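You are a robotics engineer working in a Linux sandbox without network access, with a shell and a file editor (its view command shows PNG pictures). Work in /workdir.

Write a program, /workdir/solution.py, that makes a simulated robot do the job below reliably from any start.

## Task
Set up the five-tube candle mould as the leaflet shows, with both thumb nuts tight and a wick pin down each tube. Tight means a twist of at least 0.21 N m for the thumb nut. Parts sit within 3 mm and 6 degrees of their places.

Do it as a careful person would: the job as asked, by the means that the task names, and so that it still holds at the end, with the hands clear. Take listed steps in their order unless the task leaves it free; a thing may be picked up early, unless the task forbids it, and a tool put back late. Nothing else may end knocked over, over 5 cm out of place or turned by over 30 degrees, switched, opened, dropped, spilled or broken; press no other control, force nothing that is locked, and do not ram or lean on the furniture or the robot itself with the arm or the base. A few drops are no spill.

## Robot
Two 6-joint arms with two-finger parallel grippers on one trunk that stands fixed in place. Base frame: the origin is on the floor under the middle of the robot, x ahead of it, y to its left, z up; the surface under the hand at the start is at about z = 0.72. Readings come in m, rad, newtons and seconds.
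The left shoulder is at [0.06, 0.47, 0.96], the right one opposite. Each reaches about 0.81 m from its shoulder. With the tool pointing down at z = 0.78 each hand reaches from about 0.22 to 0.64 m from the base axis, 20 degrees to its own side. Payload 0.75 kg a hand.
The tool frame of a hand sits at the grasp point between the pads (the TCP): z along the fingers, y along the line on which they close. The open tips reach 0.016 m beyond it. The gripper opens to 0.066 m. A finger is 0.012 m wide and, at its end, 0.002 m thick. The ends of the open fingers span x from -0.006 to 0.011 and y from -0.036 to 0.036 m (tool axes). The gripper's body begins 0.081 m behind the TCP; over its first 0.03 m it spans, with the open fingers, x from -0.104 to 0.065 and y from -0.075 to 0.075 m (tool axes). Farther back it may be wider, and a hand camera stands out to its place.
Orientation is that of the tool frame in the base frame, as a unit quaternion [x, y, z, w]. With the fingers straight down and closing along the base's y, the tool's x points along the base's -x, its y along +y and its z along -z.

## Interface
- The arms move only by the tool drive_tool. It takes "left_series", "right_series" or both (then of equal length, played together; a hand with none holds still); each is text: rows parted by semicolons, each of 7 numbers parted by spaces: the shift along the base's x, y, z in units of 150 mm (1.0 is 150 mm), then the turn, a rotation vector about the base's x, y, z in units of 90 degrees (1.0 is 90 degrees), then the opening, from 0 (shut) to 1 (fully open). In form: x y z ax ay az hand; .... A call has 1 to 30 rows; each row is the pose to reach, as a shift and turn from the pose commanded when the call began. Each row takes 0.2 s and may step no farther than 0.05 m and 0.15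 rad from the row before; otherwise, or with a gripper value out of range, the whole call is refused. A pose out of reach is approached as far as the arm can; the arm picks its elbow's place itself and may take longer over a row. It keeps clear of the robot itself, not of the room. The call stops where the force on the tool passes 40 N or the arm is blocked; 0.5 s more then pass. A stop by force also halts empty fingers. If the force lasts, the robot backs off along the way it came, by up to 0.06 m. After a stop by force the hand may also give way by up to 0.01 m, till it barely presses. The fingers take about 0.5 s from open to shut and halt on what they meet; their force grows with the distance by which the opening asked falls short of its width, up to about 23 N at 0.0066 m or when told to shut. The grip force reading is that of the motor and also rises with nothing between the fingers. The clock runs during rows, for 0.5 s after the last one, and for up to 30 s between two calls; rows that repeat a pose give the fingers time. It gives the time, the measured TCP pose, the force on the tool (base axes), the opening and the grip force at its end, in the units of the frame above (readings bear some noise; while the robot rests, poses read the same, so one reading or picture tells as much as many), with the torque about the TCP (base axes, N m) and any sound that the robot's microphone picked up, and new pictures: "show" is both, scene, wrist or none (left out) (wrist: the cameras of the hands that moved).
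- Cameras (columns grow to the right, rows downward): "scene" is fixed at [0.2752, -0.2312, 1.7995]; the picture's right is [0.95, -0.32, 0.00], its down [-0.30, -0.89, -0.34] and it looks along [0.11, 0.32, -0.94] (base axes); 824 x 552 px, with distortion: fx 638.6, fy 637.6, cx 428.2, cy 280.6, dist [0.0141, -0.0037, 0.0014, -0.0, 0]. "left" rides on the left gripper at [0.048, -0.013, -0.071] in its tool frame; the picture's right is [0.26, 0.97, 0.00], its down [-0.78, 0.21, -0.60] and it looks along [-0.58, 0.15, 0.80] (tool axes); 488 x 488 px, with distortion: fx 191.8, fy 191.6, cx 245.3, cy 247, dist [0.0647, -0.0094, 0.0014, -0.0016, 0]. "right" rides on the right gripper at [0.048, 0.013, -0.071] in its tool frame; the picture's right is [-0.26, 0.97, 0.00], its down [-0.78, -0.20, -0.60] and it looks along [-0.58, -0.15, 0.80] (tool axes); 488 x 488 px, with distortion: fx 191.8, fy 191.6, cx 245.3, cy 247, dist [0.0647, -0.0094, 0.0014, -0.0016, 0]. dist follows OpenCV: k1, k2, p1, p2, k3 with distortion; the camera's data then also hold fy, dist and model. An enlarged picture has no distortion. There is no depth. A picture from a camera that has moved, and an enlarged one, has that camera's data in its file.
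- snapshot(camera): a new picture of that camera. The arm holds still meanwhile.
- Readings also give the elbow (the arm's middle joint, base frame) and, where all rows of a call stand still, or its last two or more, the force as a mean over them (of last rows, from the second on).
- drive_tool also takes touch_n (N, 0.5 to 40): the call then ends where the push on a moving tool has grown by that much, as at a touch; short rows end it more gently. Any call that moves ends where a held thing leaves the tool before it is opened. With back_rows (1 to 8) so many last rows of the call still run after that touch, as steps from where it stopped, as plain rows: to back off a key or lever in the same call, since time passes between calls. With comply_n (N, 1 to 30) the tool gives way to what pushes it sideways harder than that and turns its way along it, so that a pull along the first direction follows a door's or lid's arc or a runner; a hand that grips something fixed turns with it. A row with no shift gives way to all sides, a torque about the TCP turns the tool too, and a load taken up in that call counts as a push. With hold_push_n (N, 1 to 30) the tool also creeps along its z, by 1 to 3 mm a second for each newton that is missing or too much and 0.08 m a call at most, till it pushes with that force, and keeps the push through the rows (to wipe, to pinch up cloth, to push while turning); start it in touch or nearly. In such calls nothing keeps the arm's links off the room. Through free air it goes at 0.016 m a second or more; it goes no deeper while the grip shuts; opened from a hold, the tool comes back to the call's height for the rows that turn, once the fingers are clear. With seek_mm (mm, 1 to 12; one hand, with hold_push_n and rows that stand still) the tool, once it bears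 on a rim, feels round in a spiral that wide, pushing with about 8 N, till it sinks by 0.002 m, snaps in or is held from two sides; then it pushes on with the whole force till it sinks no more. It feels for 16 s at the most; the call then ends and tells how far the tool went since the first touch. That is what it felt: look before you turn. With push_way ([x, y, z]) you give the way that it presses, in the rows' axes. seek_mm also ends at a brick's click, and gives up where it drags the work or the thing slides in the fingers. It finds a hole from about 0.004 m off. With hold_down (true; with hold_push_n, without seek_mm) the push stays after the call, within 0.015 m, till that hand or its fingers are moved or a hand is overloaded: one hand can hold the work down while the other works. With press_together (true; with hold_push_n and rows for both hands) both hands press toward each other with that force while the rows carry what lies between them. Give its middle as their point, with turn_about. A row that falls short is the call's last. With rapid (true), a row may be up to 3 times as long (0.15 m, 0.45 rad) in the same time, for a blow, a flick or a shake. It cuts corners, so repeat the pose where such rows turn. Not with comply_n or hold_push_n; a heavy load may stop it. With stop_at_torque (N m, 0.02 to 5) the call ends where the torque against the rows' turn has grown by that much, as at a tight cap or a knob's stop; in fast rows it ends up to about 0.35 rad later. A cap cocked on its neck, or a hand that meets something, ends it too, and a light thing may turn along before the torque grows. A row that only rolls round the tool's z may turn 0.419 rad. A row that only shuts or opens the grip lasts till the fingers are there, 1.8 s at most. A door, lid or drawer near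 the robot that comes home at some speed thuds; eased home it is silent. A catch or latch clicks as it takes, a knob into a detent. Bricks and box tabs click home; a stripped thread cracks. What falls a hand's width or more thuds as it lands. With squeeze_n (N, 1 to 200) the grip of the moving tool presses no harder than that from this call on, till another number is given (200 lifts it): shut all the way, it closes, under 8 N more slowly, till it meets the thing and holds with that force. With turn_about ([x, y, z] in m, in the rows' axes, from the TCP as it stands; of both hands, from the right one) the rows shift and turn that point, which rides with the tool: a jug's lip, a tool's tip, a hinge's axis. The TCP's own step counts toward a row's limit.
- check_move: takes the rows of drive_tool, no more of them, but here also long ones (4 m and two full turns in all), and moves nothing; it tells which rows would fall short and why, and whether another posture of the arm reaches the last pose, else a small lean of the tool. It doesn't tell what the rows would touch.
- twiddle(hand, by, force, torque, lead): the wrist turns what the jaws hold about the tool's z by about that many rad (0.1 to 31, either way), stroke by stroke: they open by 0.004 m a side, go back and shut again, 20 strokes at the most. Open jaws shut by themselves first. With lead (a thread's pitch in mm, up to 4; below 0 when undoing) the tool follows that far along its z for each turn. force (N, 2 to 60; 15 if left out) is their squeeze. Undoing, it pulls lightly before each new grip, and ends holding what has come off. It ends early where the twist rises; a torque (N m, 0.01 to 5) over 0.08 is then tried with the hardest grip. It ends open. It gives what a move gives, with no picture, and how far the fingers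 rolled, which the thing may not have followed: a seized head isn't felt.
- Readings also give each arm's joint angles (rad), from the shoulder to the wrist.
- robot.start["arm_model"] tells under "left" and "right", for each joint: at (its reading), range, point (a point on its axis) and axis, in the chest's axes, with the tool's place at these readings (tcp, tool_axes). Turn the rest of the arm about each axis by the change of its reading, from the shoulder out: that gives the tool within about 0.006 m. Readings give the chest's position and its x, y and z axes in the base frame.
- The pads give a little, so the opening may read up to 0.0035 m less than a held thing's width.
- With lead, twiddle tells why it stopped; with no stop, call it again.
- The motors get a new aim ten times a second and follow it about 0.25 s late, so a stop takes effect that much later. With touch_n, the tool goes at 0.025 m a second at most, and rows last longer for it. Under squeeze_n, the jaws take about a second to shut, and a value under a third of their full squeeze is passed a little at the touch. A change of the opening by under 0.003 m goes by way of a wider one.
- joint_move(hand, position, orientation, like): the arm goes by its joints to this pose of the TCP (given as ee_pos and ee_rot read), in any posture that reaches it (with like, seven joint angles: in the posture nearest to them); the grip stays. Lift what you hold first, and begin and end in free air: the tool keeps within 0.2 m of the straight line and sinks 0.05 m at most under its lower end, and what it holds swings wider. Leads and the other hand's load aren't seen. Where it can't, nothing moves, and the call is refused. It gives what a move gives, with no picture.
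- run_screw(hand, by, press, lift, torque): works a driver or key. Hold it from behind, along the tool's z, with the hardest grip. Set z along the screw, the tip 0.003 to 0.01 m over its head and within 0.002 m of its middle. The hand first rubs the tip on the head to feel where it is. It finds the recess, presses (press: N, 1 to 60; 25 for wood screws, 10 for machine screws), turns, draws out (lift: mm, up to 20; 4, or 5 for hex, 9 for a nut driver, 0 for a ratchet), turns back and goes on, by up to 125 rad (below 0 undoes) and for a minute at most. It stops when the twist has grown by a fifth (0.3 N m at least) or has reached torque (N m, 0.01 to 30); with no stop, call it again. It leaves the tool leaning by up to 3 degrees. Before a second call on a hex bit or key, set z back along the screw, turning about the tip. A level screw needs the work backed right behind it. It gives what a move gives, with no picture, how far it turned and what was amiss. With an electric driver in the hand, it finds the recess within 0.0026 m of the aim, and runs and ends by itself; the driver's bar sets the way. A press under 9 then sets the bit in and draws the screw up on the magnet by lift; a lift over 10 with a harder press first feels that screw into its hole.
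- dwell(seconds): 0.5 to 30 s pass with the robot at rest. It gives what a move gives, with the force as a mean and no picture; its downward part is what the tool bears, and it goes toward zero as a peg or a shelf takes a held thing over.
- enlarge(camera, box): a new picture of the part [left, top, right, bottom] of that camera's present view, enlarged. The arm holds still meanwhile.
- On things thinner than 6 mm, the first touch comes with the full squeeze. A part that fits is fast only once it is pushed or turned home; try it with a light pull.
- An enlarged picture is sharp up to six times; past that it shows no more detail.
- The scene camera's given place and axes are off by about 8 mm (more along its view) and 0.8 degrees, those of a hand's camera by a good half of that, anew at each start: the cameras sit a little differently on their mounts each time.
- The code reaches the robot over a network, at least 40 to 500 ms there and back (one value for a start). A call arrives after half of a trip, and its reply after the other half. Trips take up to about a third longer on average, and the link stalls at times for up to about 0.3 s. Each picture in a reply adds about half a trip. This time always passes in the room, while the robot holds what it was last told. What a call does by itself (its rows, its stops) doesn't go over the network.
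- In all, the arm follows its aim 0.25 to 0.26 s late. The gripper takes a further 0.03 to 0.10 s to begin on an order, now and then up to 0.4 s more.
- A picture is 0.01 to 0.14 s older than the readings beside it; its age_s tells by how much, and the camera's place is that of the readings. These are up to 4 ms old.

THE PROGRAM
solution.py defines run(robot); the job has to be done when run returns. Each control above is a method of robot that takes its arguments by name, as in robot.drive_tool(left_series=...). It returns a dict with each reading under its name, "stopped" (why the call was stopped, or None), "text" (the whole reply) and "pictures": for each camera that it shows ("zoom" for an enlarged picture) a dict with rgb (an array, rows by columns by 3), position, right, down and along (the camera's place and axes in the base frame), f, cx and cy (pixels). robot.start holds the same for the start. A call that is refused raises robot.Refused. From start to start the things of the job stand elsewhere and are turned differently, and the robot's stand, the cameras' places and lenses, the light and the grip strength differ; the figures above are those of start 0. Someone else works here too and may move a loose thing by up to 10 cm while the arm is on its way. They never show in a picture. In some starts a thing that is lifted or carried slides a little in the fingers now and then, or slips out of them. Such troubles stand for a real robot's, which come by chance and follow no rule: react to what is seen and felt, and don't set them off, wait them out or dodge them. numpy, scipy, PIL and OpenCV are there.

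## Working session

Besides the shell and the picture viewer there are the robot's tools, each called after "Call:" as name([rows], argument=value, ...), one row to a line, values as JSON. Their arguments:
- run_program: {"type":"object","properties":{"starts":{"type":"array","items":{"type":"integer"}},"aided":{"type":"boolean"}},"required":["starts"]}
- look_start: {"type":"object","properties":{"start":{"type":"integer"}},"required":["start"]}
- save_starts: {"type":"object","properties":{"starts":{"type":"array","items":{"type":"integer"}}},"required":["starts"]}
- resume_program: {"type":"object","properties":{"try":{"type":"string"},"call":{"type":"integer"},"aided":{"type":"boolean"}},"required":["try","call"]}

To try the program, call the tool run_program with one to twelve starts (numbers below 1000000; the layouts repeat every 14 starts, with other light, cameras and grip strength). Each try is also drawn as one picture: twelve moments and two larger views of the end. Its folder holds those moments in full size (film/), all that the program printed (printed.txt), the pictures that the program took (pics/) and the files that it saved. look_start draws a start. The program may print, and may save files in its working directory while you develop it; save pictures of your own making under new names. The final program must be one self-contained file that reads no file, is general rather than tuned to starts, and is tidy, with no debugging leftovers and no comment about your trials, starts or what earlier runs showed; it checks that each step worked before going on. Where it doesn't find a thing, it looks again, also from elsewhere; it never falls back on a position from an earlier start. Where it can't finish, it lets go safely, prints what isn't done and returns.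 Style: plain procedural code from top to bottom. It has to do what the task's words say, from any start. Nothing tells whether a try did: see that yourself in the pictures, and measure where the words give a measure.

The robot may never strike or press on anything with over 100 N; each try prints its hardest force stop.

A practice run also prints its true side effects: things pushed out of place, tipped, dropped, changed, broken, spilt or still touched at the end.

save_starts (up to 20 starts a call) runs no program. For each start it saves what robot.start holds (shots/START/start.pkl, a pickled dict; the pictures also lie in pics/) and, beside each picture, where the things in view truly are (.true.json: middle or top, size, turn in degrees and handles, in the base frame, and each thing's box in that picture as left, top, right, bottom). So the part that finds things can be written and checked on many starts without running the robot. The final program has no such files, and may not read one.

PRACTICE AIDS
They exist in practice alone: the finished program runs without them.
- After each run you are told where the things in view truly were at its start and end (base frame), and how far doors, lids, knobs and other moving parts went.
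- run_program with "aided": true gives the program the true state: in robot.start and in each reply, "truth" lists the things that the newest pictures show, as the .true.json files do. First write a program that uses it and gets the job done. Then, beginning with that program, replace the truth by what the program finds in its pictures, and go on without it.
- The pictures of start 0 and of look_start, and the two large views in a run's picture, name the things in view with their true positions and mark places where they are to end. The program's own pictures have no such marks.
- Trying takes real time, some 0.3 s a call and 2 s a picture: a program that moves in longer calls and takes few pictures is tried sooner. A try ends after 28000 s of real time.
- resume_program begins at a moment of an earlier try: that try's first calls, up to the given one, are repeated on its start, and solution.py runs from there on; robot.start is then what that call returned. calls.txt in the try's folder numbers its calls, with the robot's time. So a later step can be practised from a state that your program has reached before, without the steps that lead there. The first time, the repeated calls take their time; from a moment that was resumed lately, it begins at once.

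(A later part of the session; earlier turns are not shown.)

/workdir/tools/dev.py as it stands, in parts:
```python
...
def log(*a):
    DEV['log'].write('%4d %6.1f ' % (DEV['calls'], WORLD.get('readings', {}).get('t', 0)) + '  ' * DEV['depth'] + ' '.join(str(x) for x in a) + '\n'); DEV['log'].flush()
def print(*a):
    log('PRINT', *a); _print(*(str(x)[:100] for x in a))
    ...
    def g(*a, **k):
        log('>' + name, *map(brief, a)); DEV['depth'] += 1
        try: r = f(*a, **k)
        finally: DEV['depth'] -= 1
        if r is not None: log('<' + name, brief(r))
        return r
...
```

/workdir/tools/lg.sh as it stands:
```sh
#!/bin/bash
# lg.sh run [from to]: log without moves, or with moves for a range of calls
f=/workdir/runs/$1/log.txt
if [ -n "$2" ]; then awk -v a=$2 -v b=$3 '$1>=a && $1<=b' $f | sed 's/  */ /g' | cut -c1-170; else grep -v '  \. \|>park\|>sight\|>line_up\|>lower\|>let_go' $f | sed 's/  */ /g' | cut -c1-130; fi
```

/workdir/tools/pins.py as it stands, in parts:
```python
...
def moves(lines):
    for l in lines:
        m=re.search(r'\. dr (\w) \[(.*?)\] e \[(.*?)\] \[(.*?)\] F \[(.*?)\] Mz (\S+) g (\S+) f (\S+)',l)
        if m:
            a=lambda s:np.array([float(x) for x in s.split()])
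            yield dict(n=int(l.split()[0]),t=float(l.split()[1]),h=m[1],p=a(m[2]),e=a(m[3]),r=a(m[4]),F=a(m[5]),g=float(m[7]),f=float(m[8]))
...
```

Call:
run_program(starts=[29,33,34,35,37,39,57,61,71,99,104,109], aided=true)

```text
start 29: the program ran to its end; ended at 1186 s after 456 calls; force stops 0; side effects: tm pin1 is still touched; picture: runs/033_start29/film.png
truly, at the start (base frame, m): mould base middle [0.341, 0.014, 0.794], turned -98.0 degrees; tip seal middle [0.43, 0.258, 0.735], turned -178.0 degrees; mould tube middle [0.392, 0.485, 0.76], turned -25.0 degrees; wick pin middle [0.442, -0.114, 0.785], turned -79.0 degrees; tip seal middle [0.464, 0.339, 0.735], turned 92.0 degrees; mould tube middle [0.467, 0.075, 0.76], turned -100.0 degrees; wick pin middle [0.452, -0.164, 0.785], turned -79.0 degrees; tip seal middle [0.666, 0.382, 0.735], turned -15.0 degrees; mould tube middle [0.285, 0.288, 0.76], turned 0.0 degrees; wick pin middle [0.461, -0.213, 0.785], turned -79.0 degrees; tip seal middle [0.246, 0.15, 0.735], turned 163.0 degrees; mould tube middle [0.498, 0.475, 0.76], turned 56.0 degrees; wick pin middle [0.496, -0.13, 0.785], turned -79.0 degrees; tip seal middle [0.459, 0.198, 0.735], turned -1.0 degrees; mould tube middle [0.366, 0.374, 0.76], turned 149.0 degrees; wick pin middle [0.505, -0.179, 0.785], turned -79.0 degrees
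truly, at the end (base frame, m): mould base middle [0.341, 0.014, 0.794], turned -98.0 degrees; tip seal middle [0.43, 0.258, 0.735], turned -178.0 degrees; mould tube middle [0.392, 0.485, 0.76], turned -25.0 degrees; wick pin middle [0.442, -0.114, 0.785], turned -79.0 degrees; tip seal middle [0.464, 0.339, 0.735], turned 92.0 degrees; mould tube middle [0.467, 0.075, 0.76], turned -100.0 degrees; wick pin middle [0.336, -0.026, 0.903], turned -72.0 degrees; tip seal middle [0.666, 0.382, 0.735], turned -15.0 degrees; mould tube middle [0.285, 0.288, 0.76], turned 0.0 degrees; wick pin middle [0.461, -0.213, 0.785], turned -79.0 degrees; tip seal middle [0.246, 0.15, 0.735], turned 163.0 degrees; mould tube middle [0.498, 0.475, 0.76], turned 56.0 degrees; wick pin middle [0.496, -0.13, 0.785], turned -79.0 degrees; tip seal middle [0.459, 0.198, 0.735], turned -1.0 degrees; mould tube middle [0.366, 0.374, 0.76], turned 149.0 degrees; wick pin middle [0.505, -0.179, 0.785], turned -79.0 degrees
Setback the trough has left the fingers
in at 745 s, lean 1
NONE {'A': 20, 'B': 30, 'C': 36}
real 1662 cpu 147 sim 1185

start 33: the program ran to its end; ended at 1199 s after 455 calls; force stops 0; side effects: tm pin2 is still touched; picture: runs/033_start33/film.png
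truly, at the start (base frame, m): mould base middle [0.335, -0.095, 0.794], turned -69.0 degrees; tip seal middle [0.43, 0.35, 0.735], turned -95.0 degrees; mould tube middle [0.494, 0.143, 0.76], turned 75.0 degrees; wick pin middle [0.512, -0.127, 0.785], turned -90.0 degrees; tip seal middle [0.409, 0.114, 0.735], turned -33.0 degrees; mould tube middle [0.453, 0.207, 0.76], turned 156.0 degrees; wick pin middle [0.512, -0.177, 0.785], turned -90.0 degrees; tip seal middle [0.614, 0.48, 0.735], turned 118.0 degrees; mould tube middle [0.474, 0.027, 0.76], turned -13.0 degrees; wick pin middle [0.512, -0.227, 0.785], turned -90.0 degrees; tip seal middle [0.477, 0.082, 0.735], turned 144.0 degrees; mould tube middle [0.398, 0.521, 0.76], turned 117.0 degrees; wick pin middle [0.562, -0.152, 0.785], turned -90.0 degrees; tip seal middle [0.461, 0.468, 0.735], turned -132.0 degrees; mould tube middle [0.523, 0.293, 0.76], turned 158.0 degrees; wick pin middle [0.562, -0.202, 0.785], turned -90.0 degrees
truly, at the end (base frame, m): mould base middle [0.335, -0.096, 0.794], turned -69.0 degrees; tip seal middle [0.43, 0.35, 0.735], turned -95.0 degrees; mould tube middle [0.494, 0.143, 0.76], turned 75.0 degrees; wick pin middle [0.512, -0.127, 0.785], turned -90.0 degrees; tip seal middle [0.409, 0.114, 0.735], turned -33.0 degrees; mould tube middle [0.453, 0.207, 0.76], turned 156.0 degrees; wick pin middle [0.512, -0.177, 0.785], turned -90.0 degrees; tip seal middle [0.614, 0.48, 0.735], turned 118.0 degrees; mould tube middle [0.474, 0.027, 0.76], turned -13.0 degrees; wick pin middle [0.308, -0.022, 0.904], turned -63.0 degrees; tip seal middle [0.477, 0.082, 0.735], turned 144.0 degrees; mould tube middle [0.398, 0.521, 0.76], turned 117.0 degrees; wick pin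 middle [0.562, -0.152, 0.785], turned -90.0 degrees; tip seal middle [0.461, 0.468, 0.735], turned -132.0 degrees; mould tube middle [0.523, 0.293, 0.76], turned 158.0 degrees; wick pin middle [0.562, -0.202, 0.785], turned -90.0 degrees
in at 655 s, lean 1
NONE {'A': 31, 'B': 29, 'C': 33}
real 1665 cpu 121 sim 1198

start 34: the program ran to its end; ended at 312 s after 169 calls; force stops 0; side effects: none; picture: runs/033_start34/film.png
truly, at the start (base frame, m): mould base middle [0.454, 0.072, 0.794], turned -93.0 degrees; tip seal middle [0.328, 0.092, 0.735], turned -3.0 degrees; mould tube middle [0.432, 0.475, 0.76], turned 9.0 degrees; wick pin middle [0.577, -0.145, 0.785], turned -110.0 degrees; tip seal middle [0.462, 0.322, 0.735], turned 121.0 degrees; mould tube middle [0.46, 0.387, 0.76], turned -73.0 degrees; wick pin middle [0.56, -0.192, 0.785], turned -110.0 degrees; tip seal middle [0.297, 0.186, 0.735], turned 107.0 degrees; mould tube middle [0.369, -0.029, 0.76], turned -162.0 degrees; wick pin middle [0.543, -0.239, 0.785], turned -110.0 degrees; tip seal middle [0.343, 0.34, 0.735], turned 21.0 degrees; mould tube middle [0.655, 0.282, 0.76], turned 90.0 degrees; wick pin middle [0.616, -0.186, 0.785], turned -110.0 degrees; tip seal middle [0.396, 0.268, 0.735], turned 55.0 degrees; mould tube middle [0.322, 0.237, 0.76], turned -127.0 degrees; wick pin middle [0.599, -0.233, 0.785], turned -110.0 degrees
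truly, at the end (base frame, m): mould base middle [0.454, 0.072, 0.794], turned -93.0 degrees; tip seal middle [0.328, 0.092, 0.735], turned -3.0 degrees; mould tube middle [0.432, 0.475, 0.76], turned 9.0 degrees; wick pin middle [0.577, -0.145, 0.785], turned -110.0 degrees; tip seal middle [0.462, 0.322, 0.735], turned 121.0 degrees; mould tube middle [0.46, 0.387, 0.76], turned -73.0 degrees; wick pin middle [0.56, -0.192, 0.785], turned -110.0 degrees; tip seal middle [0.297, 0.186, 0.735], turned 107.0 degrees; mould tube middle [0.369, -0.029, 0.76], turned -162.0 degrees; wick pin middle [0.543, -0.239, 0.785], turned -110.0 degrees; tip seal middle [0.343, 0.34, 0.735], turned 21.0 degrees; mould tube middle [0.655, 0.282, 0.76], turned 90.0 degrees; wick pin middle [0.616, -0.186, 0.785], turned -110.0 degrees; tip seal middle [0.396, 0.268, 0.735], turned 55.0 degrees; mould tube middle [0.322, 0.237, 0.76], turned -127.0 degrees; wick pin middle [0.599, -0.233, 0.785], turned -110.0 degrees
Setback the bar has left the fingers
Setback no bar is in sight
Setback no bar is in sight
Setback no bar is in sight
real 768 cpu 153 sim 294

start 35: the program ran to its end; ended at 1177 s after 469 calls; force stops 0; side effects: tm pin0 is still touched; picture: runs/033_start35/film.png
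truly, at the start (base frame, m): mould base middle [0.333, -0.079, 0.794], turned -60.0 degrees; tip seal middle [0.307, 0.254, 0.735], turned 48.0 degrees; mould tube middle [0.606, 0.334, 0.76], turned -163.0 degrees; wick pin middle [0.499, -0.219, 0.785], turned -97.0 degrees; tip seal middle [0.265, 0.336, 0.735], turned -6.0 degrees; mould tube middle [0.423, 0.113, 0.76], turned -15.0 degrees; wick pin middle [0.493, -0.268, 0.785], turned -97.0 degrees; tip seal middle [0.341, 0.109, 0.735], turned 95.0 degrees; mould tube middle [0.554, 0.386, 0.76], turned 88.0 degrees; wick pin middle [0.486, -0.318, 0.785], turned -97.0 degrees; tip seal middle [0.467, 0.294, 0.735], turned -28.0 degrees; mould tube middle [0.455, 0.188, 0.76], turned -174.0 degrees; wick pin middle [0.545, -0.25, 0.785], turned -97.0 degrees; tip seal middle [0.238, 0.142, 0.735], turned 179.0 degrees; mould tube middle [0.391, 0.23, 0.76], turned -125.0 degrees; wick pin middle [0.539, -0.299, 0.785], turned -97.0 degrees
truly, at the end (base frame, m): mould base middle [0.333, -0.079, 0.794], turned -60.0 degrees; tip seal middle [0.307, 0.254, 0.735], turned 48.0 degrees; mould tube middle [0.606, 0.334, 0.76], turned -163.0 degrees; wick pin middle [0.354, -0.116, 0.904], turned -73.0 degrees; tip seal middle [0.265, 0.336, 0.735], turned -6.0 degrees; mould tube middle [0.423, 0.113, 0.76], turned -15.0 degrees; wick pin middle [0.492, -0.269, 0.785], turned -97.0 degrees; tip seal middle [0.341, 0.109, 0.735], turned 95.0 degrees; mould tube middle [0.554, 0.386, 0.76], turned 88.0 degrees; wick pin middle [0.486, -0.318, 0.785], turned -97.0 degrees; tip seal middle [0.467, 0.294, 0.735], turned -28.0 degrees; mould tube middle [0.455, 0.188, 0.76], turned -174.0 degrees; wick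 pin middle [0.545, -0.25, 0.785], turned -97.0 degrees; tip seal middle [0.238, 0.142, 0.735], turned 179.0 degrees; mould tube middle [0.391, 0.23, 0.76], turned -125.0 degrees; wick pin middle [0.539, -0.299, 0.785], turned -97.0 degrees
in at 583 s, lean 1
NONE {'A': 24, 'B': 34, 'C': 31}
real 1662 cpu 122 sim 1176

start 37: the program ran to its end; ended at 386 s after 196 calls; force stops 0; side effects: tm pin4 is still touched; picture: runs/033_start37/film.png
truly, at the start (base frame, m): mould base middle [0.356, -0.069, 0.794], turned -89.0 degrees; tip seal middle [0.665, 0.209, 0.735], turned 40.0 degrees; mould tube middle [0.407, 0.305, 0.76], turned -23.0 degrees; wick pin middle [0.415, -0.309, 0.785], turned -96.0 degrees; tip seal middle [0.466, 0.282, 0.735], turned 176.0 degrees; mould tube middle [0.464, 0.079, 0.76], turned 88.0 degrees; wick pin middle [0.409, -0.359, 0.785], turned -96.0 degrees; tip seal middle [0.338, 0.143, 0.735], turned 177.0 degrees; mould tube middle [0.455, -0.038, 0.76], turned 133.0 degrees; wick pin middle [0.404, -0.409, 0.785], turned -96.0 degrees; tip seal middle [0.399, 0.163, 0.735], turned 95.0 degrees; mould tube middle [0.566, 0.302, 0.76], turned -135.0 degrees; wick pin middle [0.462, -0.34, 0.785], turned -96.0 degrees; tip seal middle [0.47, 0.164, 0.735], turned -133.0 degrees; mould tube middle [0.529, 0.251, 0.76], turned 62.0 degrees; wick pin middle [0.456, -0.389, 0.785], turned -96.0 degrees
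truly, at the end (base frame, m): mould base middle [0.356, -0.069, 0.794], turned -89.0 degrees; tip seal middle [0.665, 0.209, 0.735], turned 40.0 degrees; mould tube middle [0.407, 0.305, 0.76], turned -23.0 degrees; wick pin middle [0.415, -0.309, 0.785], turned -96.0 degrees; tip seal middle [0.466, 0.282, 0.735], turned 176.0 degrees; mould tube middle [0.464, 0.079, 0.76], turned 88.0 degrees; wick pin middle [0.409, -0.359, 0.785], turned -96.0 degrees; tip seal middle [0.338, 0.143, 0.735], turned 177.0 degrees; mould tube middle [0.455, -0.038, 0.76], turned 133.0 degrees; wick pin middle [0.404, -0.409, 0.785], turned -96.0 degrees; tip seal middle [0.399, 0.163, 0.735], turned 95.0 degrees; mould tube middle [0.566, 0.302, 0.76], turned -135.0 degrees; wick pin middle [0.462, -0.34, 0.785], turned -96.0 degrees; tip seal middle [0.47, 0.164, 0.735], turned -133.0 degrees; mould tube middle [0.529, 0.251, 0.76], turned 62.0 degrees; wick pin middle [0.354, -0.107, 0.907], turned -51.0 degrees
in at 464 s, lean 2
EVENT C {'A': 4, 'B': 0, 'C': 4} f092 [-2.3 -0.6 -0. ] -0.5999999999999996
real 560 cpu 62 sim 385

start 39: the program ran to its end; ended at 1282 s after 463 calls; force stops 0; side effects: tm pin3 is still touched; picture: runs/033_start39/film.png
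truly, at the start (base frame, m): mould base middle [0.438, -0.04, 0.794], turned -90.0 degrees; tip seal middle [0.543, 0.091, 0.735], turned -77.0 degrees; mould tube middle [0.463, 0.189, 0.76], turned 35.0 degrees; wick pin middle [0.439, -0.287, 0.785], turned -82.0 degrees; tip seal middle [0.62, 0.352, 0.735], turned 9.0 degrees; mould tube middle [0.311, 0.206, 0.76], turned 31.0 degrees; wick pin middle [0.447, -0.337, 0.785], turned -82.0 degrees; tip seal middle [0.373, 0.179, 0.735], turned 158.0 degrees; mould tube middle [0.36, 0.287, 0.76], turned -132.0 degrees; wick pin middle [0.454, -0.386, 0.785], turned -82.0 degrees; tip seal middle [0.629, 0.05, 0.735], turned 102.0 degrees; mould tube middle [0.448, 0.273, 0.76], turned -92.0 degrees; wick pin middle [0.493, -0.305, 0.785], turned -82.0 degrees; tip seal middle [0.68, 0.244, 0.735], turned 16.0 degrees; mould tube middle [0.549, 0.021, 0.76], turned -161.0 degrees; wick pin middle [0.5, -0.354, 0.785], turned -82.0 degrees
truly, at the end (base frame, m): mould base middle [0.438, -0.04, 0.794], turned -90.0 degrees; tip seal middle [0.543, 0.091, 0.735], turned -77.0 degrees; mould tube middle [0.463, 0.189, 0.76], turned 35.0 degrees; wick pin middle [0.439, -0.287, 0.785], turned -82.0 degrees; tip seal middle [0.62, 0.352, 0.735], turned 9.0 degrees; mould tube middle [0.311, 0.206, 0.76], turned 31.0 degrees; wick pin middle [0.447, -0.337, 0.785], turned -82.0 degrees; tip seal middle [0.373, 0.179, 0.735], turned 158.0 degrees; mould tube middle [0.36, 0.287, 0.76], turned -132.0 degrees; wick pin middle [0.454, -0.386, 0.785], turned -82.0 degrees; tip seal middle [0.629, 0.05, 0.735], turned 102.0 degrees; mould tube middle [0.448, 0.273, 0.76], turned -92.0 degrees; wick pin middle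 [0.439, -0.122, 0.9], turned -60.0 degrees; tip seal middle [0.68, 0.244, 0.735], turned 16.0 degrees; mould tube middle [0.549, 0.021, 0.76], turned -161.0 degrees; wick pin middle [0.5, -0.354, 0.785], turned -82.0 degrees
in at 494 s, lean 3
NONE {'A': 37, 'B': 24, 'C': 37}
real 1662 cpu 93 sim 1280

start 57: the program ran to its end; ended at 1164 s after 414 calls; force stops 0; side effects: tm pin1 is still touched; picture: runs/033_start57/film.png
truly, at the start (base frame, m): mould base middle [0.341, 0.014, 0.794], turned -98.0 degrees; tip seal middle [0.43, 0.258, 0.735], turned -178.0 degrees; mould tube middle [0.392, 0.485, 0.76], turned -25.0 degrees; wick pin middle [0.442, -0.114, 0.785], turned -79.0 degrees; tip seal middle [0.464, 0.339, 0.735], turned 92.0 degrees; mould tube middle [0.467, 0.075, 0.76], turned -100.0 degrees; wick pin middle [0.452, -0.164, 0.785], turned -79.0 degrees; tip seal middle [0.666, 0.382, 0.735], turned -15.0 degrees; mould tube middle [0.285, 0.288, 0.76], turned 0.0 degrees; wick pin middle [0.461, -0.213, 0.785], turned -79.0 degrees; tip seal middle [0.246, 0.15, 0.735], turned 163.0 degrees; mould tube middle [0.498, 0.475, 0.76], turned 56.0 degrees; wick pin middle [0.496, -0.13, 0.785], turned -79.0 degrees; tip seal middle [0.459, 0.198, 0.735], turned -1.0 degrees; mould tube middle [0.366, 0.374, 0.76], turned 149.0 degrees; wick pin middle [0.505, -0.179, 0.785], turned -79.0 degrees
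truly, at the end (base frame, m): mould base middle [0.341, 0.014, 0.794], turned -98.0 degrees; tip seal middle [0.43, 0.258, 0.735], turned -178.0 degrees; mould tube middle [0.392, 0.485, 0.76], turned -25.0 degrees; wick pin middle [0.442, -0.114, 0.785], turned -79.0 degrees; tip seal middle [0.464, 0.339, 0.735], turned 92.0 degrees; mould tube middle [0.467, 0.075, 0.76], turned -100.0 degrees; wick pin middle [0.337, -0.026, 0.904], turned -62.0 degrees; tip seal middle [0.666, 0.382, 0.735], turned -15.0 degrees; mould tube middle [0.285, 0.288, 0.76], turned 0.0 degrees; wick pin middle [0.461, -0.213, 0.785], turned -79.0 degrees; tip seal middle [0.246, 0.15, 0.735], turned 163.0 degrees; mould tube middle [0.498, 0.475, 0.76], turned 56.0 degrees; wick pin middle [0.496, -0.13, 0.785], turned -79.0 degrees; tip seal middle [0.459, 0.198, 0.735], turned -1.0 degrees; mould tube middle [0.366, 0.374, 0.76], turned 149.0 degrees; wick pin middle [0.505, -0.179, 0.785], turned -79.0 degrees
in at 727 s, lean 1
NONE {'A': 30, 'B': 19, 'C': 32}
real 1665 cpu 130 sim 1162

start 61: the program ran to its end; ended at 1198 s after 431 calls; force stops 0; side effects: tm pin2 is still touched; picture: runs/033_start61/film.png
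truly, at the start (base frame, m): mould base middle [0.335, -0.095, 0.794], turned -69.0 degrees; tip seal middle [0.43, 0.35, 0.735], turned -95.0 degrees; mould tube middle [0.494, 0.143, 0.76], turned 75.0 degrees; wick pin middle [0.512, -0.127, 0.785], turned -90.0 degrees; tip seal middle [0.409, 0.114, 0.735], turned -33.0 degrees; mould tube middle [0.453, 0.207, 0.76], turned 156.0 degrees; wick pin middle [0.512, -0.177, 0.785], turned -90.0 degrees; tip seal middle [0.614, 0.48, 0.735], turned 118.0 degrees; mould tube middle [0.474, 0.027, 0.76], turned -13.0 degrees; wick pin middle [0.512, -0.227, 0.785], turned -90.0 degrees; tip seal middle [0.477, 0.082, 0.735], turned 144.0 degrees; mould tube middle [0.398, 0.521, 0.76], turned 117.0 degrees; wick pin middle [0.562, -0.152, 0.785], turned -90.0 degrees; tip seal middle [0.461, 0.468, 0.735], turned -132.0 degrees; mould tube middle [0.523, 0.293, 0.76], turned 158.0 degrees; wick pin middle [0.562, -0.202, 0.785], turned -90.0 degrees
truly, at the end (base frame, m): mould base middle [0.335, -0.096, 0.794], turned -69.0 degrees; tip seal middle [0.43, 0.35, 0.735], turned -95.0 degrees; mould tube middle [0.494, 0.143, 0.76], turned 75.0 degrees; wick pin middle [0.512, -0.127, 0.785], turned -90.0 degrees; tip seal middle [0.409, 0.114, 0.735], turned -33.0 degrees; mould tube middle [0.453, 0.207, 0.76], turned 156.0 degrees; wick pin middle [0.512, -0.177, 0.785], turned -90.0 degrees; tip seal middle [0.614, 0.48, 0.735], turned 118.0 degrees; mould tube middle [0.474, 0.027, 0.76], turned -13.0 degrees; wick pin middle [0.307, -0.022, 0.903], turned -63.0 degrees; tip seal middle [0.477, 0.082, 0.735], turned 144.0 degrees; mould tube middle [0.398, 0.521, 0.76], turned 117.0 degrees; wick pin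 middle [0.562, -0.152, 0.785], turned -90.0 degrees; tip seal middle [0.461, 0.468, 0.735], turned -132.0 degrees; mould tube middle [0.523, 0.293, 0.76], turned 158.0 degrees; wick pin middle [0.562, -0.202, 0.785], turned -90.0 degrees
in at 703 s, lean 0
NONE {'A': 24, 'B': 31, 'C': 29}
real 1655 cpu 118 sim 1196

start 71: the program ran to its end; ended at 1169 s after 449 calls; force stops 0; side effects: tm pin2 is still touched; picture: runs/033_start71/film.png
truly, at the start (base frame, m): mould base middle [0.341, 0.014, 0.794], turned -98.0 degrees; tip seal middle [0.43, 0.258, 0.735], turned -178.0 degrees; mould tube middle [0.392, 0.485, 0.76], turned -25.0 degrees; wick pin middle [0.442, -0.114, 0.785], turned -79.0 degrees; tip seal middle [0.464, 0.339, 0.735], turned 92.0 degrees; mould tube middle [0.467, 0.075, 0.76], turned -100.0 degrees; wick pin middle [0.452, -0.163, 0.785], turned -79.0 degrees; tip seal middle [0.666, 0.383, 0.735], turned -15.0 degrees; mould tube middle [0.285, 0.289, 0.76], turned 0.0 degrees; wick pin middle [0.461, -0.213, 0.785], turned -79.0 degrees; tip seal middle [0.246, 0.15, 0.735], turned 163.0 degrees; mould tube middle [0.498, 0.475, 0.76], turned 56.0 degrees; wick pin middle [0.496, -0.13, 0.785], turned -79.0 degrees; tip seal middle [0.459, 0.198, 0.735], turned -1.0 degrees; mould tube middle [0.366, 0.375, 0.76], turned 149.0 degrees; wick pin middle [0.505, -0.179, 0.785], turned -79.0 degrees
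truly, at the end (base frame, m): mould base middle [0.341, 0.014, 0.794], turned -98.0 degrees; tip seal middle [0.43, 0.258, 0.735], turned -178.0 degrees; mould tube middle [0.392, 0.485, 0.76], turned -25.0 degrees; wick pin middle [0.442, -0.114, 0.785], turned -79.0 degrees; tip seal middle [0.464, 0.339, 0.735], turned 92.0 degrees; mould tube middle [0.467, 0.075, 0.76], turned -100.0 degrees; wick pin middle [0.452, -0.163, 0.785], turned -79.0 degrees; tip seal middle [0.666, 0.383, 0.735], turned -15.0 degrees; mould tube middle [0.285, 0.289, 0.76], turned 0.0 degrees; wick pin middle [0.337, -0.028, 0.904], turned -39.0 degrees; tip seal middle [0.246, 0.15, 0.735], turned 163.0 degrees; mould tube middle [0.498, 0.475, 0.76], turned 56.0 degrees; wick pin middle [0.496, -0.13, 0.785], turned -79.0 degrees; tip seal middle [0.459, 0.198, 0.735], turned -1.0 degrees; mould tube middle [0.366, 0.375, 0.76], turned 149.0 degrees; wick pin middle [0.505, -0.179, 0.785], turned -79.0 degrees
in at 660 s, lean 1
NONE {'A': 35, 'B': 27, 'C': 30}
real 1663 cpu 118 sim 1168

start 99: the program ran to its end; ended at 1170 s after 489 calls; force stops 0; side effects: tm pin2 is still touched; picture: runs/033_start99/film.png
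truly, at the start (base frame, m): mould base middle [0.341, 0.014, 0.794], turned -98.0 degrees; tip seal middle [0.43, 0.258, 0.735], turned -178.0 degrees; mould tube middle [0.392, 0.485, 0.76], turned -25.0 degrees; wick pin middle [0.442, -0.114, 0.785], turned -79.0 degrees; tip seal middle [0.464, 0.339, 0.735], turned 92.0 degrees; mould tube middle [0.467, 0.075, 0.76], turned -100.0 degrees; wick pin middle [0.452, -0.163, 0.785], turned -79.0 degrees; tip seal middle [0.666, 0.383, 0.735], turned -15.0 degrees; mould tube middle [0.285, 0.289, 0.76], turned 0.0 degrees; wick pin middle [0.461, -0.213, 0.785], turned -79.0 degrees; tip seal middle [0.246, 0.15, 0.735], turned 163.0 degrees; mould tube middle [0.498, 0.475, 0.76], turned 56.0 degrees; wick pin middle [0.496, -0.13, 0.785], turned -79.0 degrees; tip seal middle [0.459, 0.198, 0.735], turned -1.0 degrees; mould tube middle [0.366, 0.375, 0.76], turned 149.0 degrees; wick pin middle [0.505, -0.179, 0.785], turned -79.0 degrees
truly, at the end (base frame, m): mould base middle [0.341, 0.014, 0.794], turned -98.0 degrees; tip seal middle [0.43, 0.258, 0.735], turned -178.0 degrees; mould tube middle [0.392, 0.485, 0.76], turned -25.0 degrees; wick pin middle [0.442, -0.114, 0.785], turned -79.0 degrees; tip seal middle [0.464, 0.339, 0.735], turned 92.0 degrees; mould tube middle [0.467, 0.075, 0.76], turned -100.0 degrees; wick pin middle [0.452, -0.163, 0.785], turned -79.0 degrees; tip seal middle [0.666, 0.383, 0.735], turned -15.0 degrees; mould tube middle [0.285, 0.289, 0.76], turned 0.0 degrees; wick pin middle [0.336, -0.027, 0.903], turned -39.0 degrees; tip seal middle [0.246, 0.15, 0.735], turned 163.0 degrees; mould tube middle [0.498, 0.475, 0.76], turned 56.0 degrees; wick pin middle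 [0.496, -0.13, 0.785], turned -79.0 degrees; tip seal middle [0.459, 0.198, 0.735], turned -1.0 degrees; mould tube middle [0.366, 0.375, 0.76], turned 149.0 degrees; wick pin middle [0.505, -0.179, 0.785], turned -79.0 degrees
in at 751 s, lean 1
NONE {'A': 24, 'B': 35, 'C': 34}
real 1655 cpu 135 sim 1169

start 104: the program ran to its end; ended at 349 s after 177 calls; force stops 0; side effects: tm pin1 is still touched; picture: runs/033_start104/film.png
truly, at the start (base frame, m): mould base middle [0.454, 0.072, 0.794], turned -93.0 degrees; tip seal middle [0.328, 0.092, 0.735], turned -3.0 degrees; mould tube middle [0.432, 0.475, 0.76], turned 9.0 degrees; wick pin middle [0.577, -0.145, 0.785], turned -110.0 degrees; tip seal middle [0.462, 0.322, 0.735], turned 121.0 degrees; mould tube middle [0.46, 0.387, 0.76], turned -73.0 degrees; wick pin middle [0.56, -0.192, 0.785], turned -110.0 degrees; tip seal middle [0.297, 0.186, 0.735], turned 107.0 degrees; mould tube middle [0.369, -0.029, 0.76], turned -162.0 degrees; wick pin middle [0.543, -0.239, 0.785], turned -110.0 degrees; tip seal middle [0.343, 0.34, 0.735], turned 21.0 degrees; mould tube middle [0.655, 0.282, 0.76], turned 90.0 degrees; wick pin middle [0.616, -0.186, 0.785], turned -110.0 degrees; tip seal middle [0.396, 0.268, 0.735], turned 55.0 degrees; mould tube middle [0.322, 0.237, 0.76], turned -127.0 degrees; wick pin middle [0.599, -0.233, 0.785], turned -110.0 degrees
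truly, at the end (base frame, m): mould base middle [0.454, 0.072, 0.794], turned -93.0 degrees; tip seal middle [0.328, 0.092, 0.735], turned -3.0 degrees; mould tube middle [0.432, 0.475, 0.76], turned 9.0 degrees; wick pin middle [0.577, -0.145, 0.785], turned -110.0 degrees; tip seal middle [0.462, 0.322, 0.735], turned 121.0 degrees; mould tube middle [0.46, 0.387, 0.76], turned -73.0 degrees; wick pin middle [0.452, -0.01, 0.908], turned -106.0 degrees; tip seal middle [0.297, 0.186, 0.735], turned 107.0 degrees; mould tube middle [0.369, -0.029, 0.76], turned -162.0 degrees; wick pin middle [0.543, -0.239, 0.785], turned -110.0 degrees; tip seal middle [0.343, 0.34, 0.735], turned 21.0 degrees; mould tube middle [0.655, 0.282, 0.76], turned 90.0 degrees; wick pin middle [0.616, -0.186, 0.785], turned -110.0 degrees; tip seal middle [0.396, 0.268, 0.735], turned 55.0 degrees; mould tube middle [0.322, 0.237, 0.76], turned -127.0 degrees; wick pin middle [0.599, -0.233, 0.785], turned -110.0 degrees
in at 723 s, lean 25
EVENT C {'A': 1, 'B': 1, 'C': 1} f087 [ 1.2 -0.4 -0. ] 0.6000000000000014
real 757 cpu 123 sim 348

start 109: the program ran to its end; ended at 1311 s after 464 calls; force stops 0; side effects: tm pin3 is still touched; picture: runs/033_start109/film.png
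truly, at the start (base frame, m): mould base middle [0.438, -0.04, 0.794], turned -90.0 degrees; tip seal middle [0.543, 0.091, 0.735], turned -77.0 degrees; mould tube middle [0.463, 0.189, 0.76], turned 35.0 degrees; wick pin middle [0.439, -0.287, 0.785], turned -82.0 degrees; tip seal middle [0.62, 0.352, 0.735], turned 9.0 degrees; mould tube middle [0.311, 0.206, 0.76], turned 31.0 degrees; wick pin middle [0.446, -0.337, 0.785], turned -82.0 degrees; tip seal middle [0.373, 0.179, 0.735], turned 158.0 degrees; mould tube middle [0.36, 0.287, 0.76], turned -132.0 degrees; wick pin middle [0.454, -0.386, 0.785], turned -82.0 degrees; tip seal middle [0.629, 0.05, 0.735], turned 102.0 degrees; mould tube middle [0.448, 0.273, 0.76], turned -92.0 degrees; wick pin middle [0.492, -0.305, 0.785], turned -82.0 degrees; tip seal middle [0.68, 0.243, 0.735], turned 16.0 degrees; mould tube middle [0.549, 0.02, 0.76], turned -161.0 degrees; wick pin middle [0.499, -0.354, 0.785], turned -82.0 degrees
truly, at the end (base frame, m): mould base middle [0.438, -0.04, 0.794], turned -90.0 degrees; tip seal middle [0.543, 0.091, 0.735], turned -77.0 degrees; mould tube middle [0.463, 0.189, 0.76], turned 35.0 degrees; wick pin middle [0.439, -0.287, 0.785], turned -82.0 degrees; tip seal middle [0.62, 0.352, 0.735], turned 9.0 degrees; mould tube middle [0.311, 0.206, 0.76], turned 31.0 degrees; wick pin middle [0.446, -0.337, 0.785], turned -82.0 degrees; tip seal middle [0.373, 0.179, 0.735], turned 158.0 degrees; mould tube middle [0.36, 0.287, 0.76], turned -132.0 degrees; wick pin middle [0.454, -0.386, 0.785], turned -82.0 degrees; tip seal middle [0.629, 0.05, 0.735], turned 102.0 degrees; mould tube middle [0.448, 0.273, 0.76], turned -92.0 degrees; wick pin middle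 [0.44, -0.122, 0.899], turned -60.0 degrees; tip seal middle [0.68, 0.243, 0.735], turned 16.0 degrees; mould tube middle [0.549, 0.02, 0.76], turned -161.0 degrees; wick pin middle [0.499, -0.354, 0.785], turned -82.0 degrees
in at 521 s, lean 2
NONE {'A': 27, 'B': 32, 'C': 37}
real 1653 cpu 93 sim 1308
```

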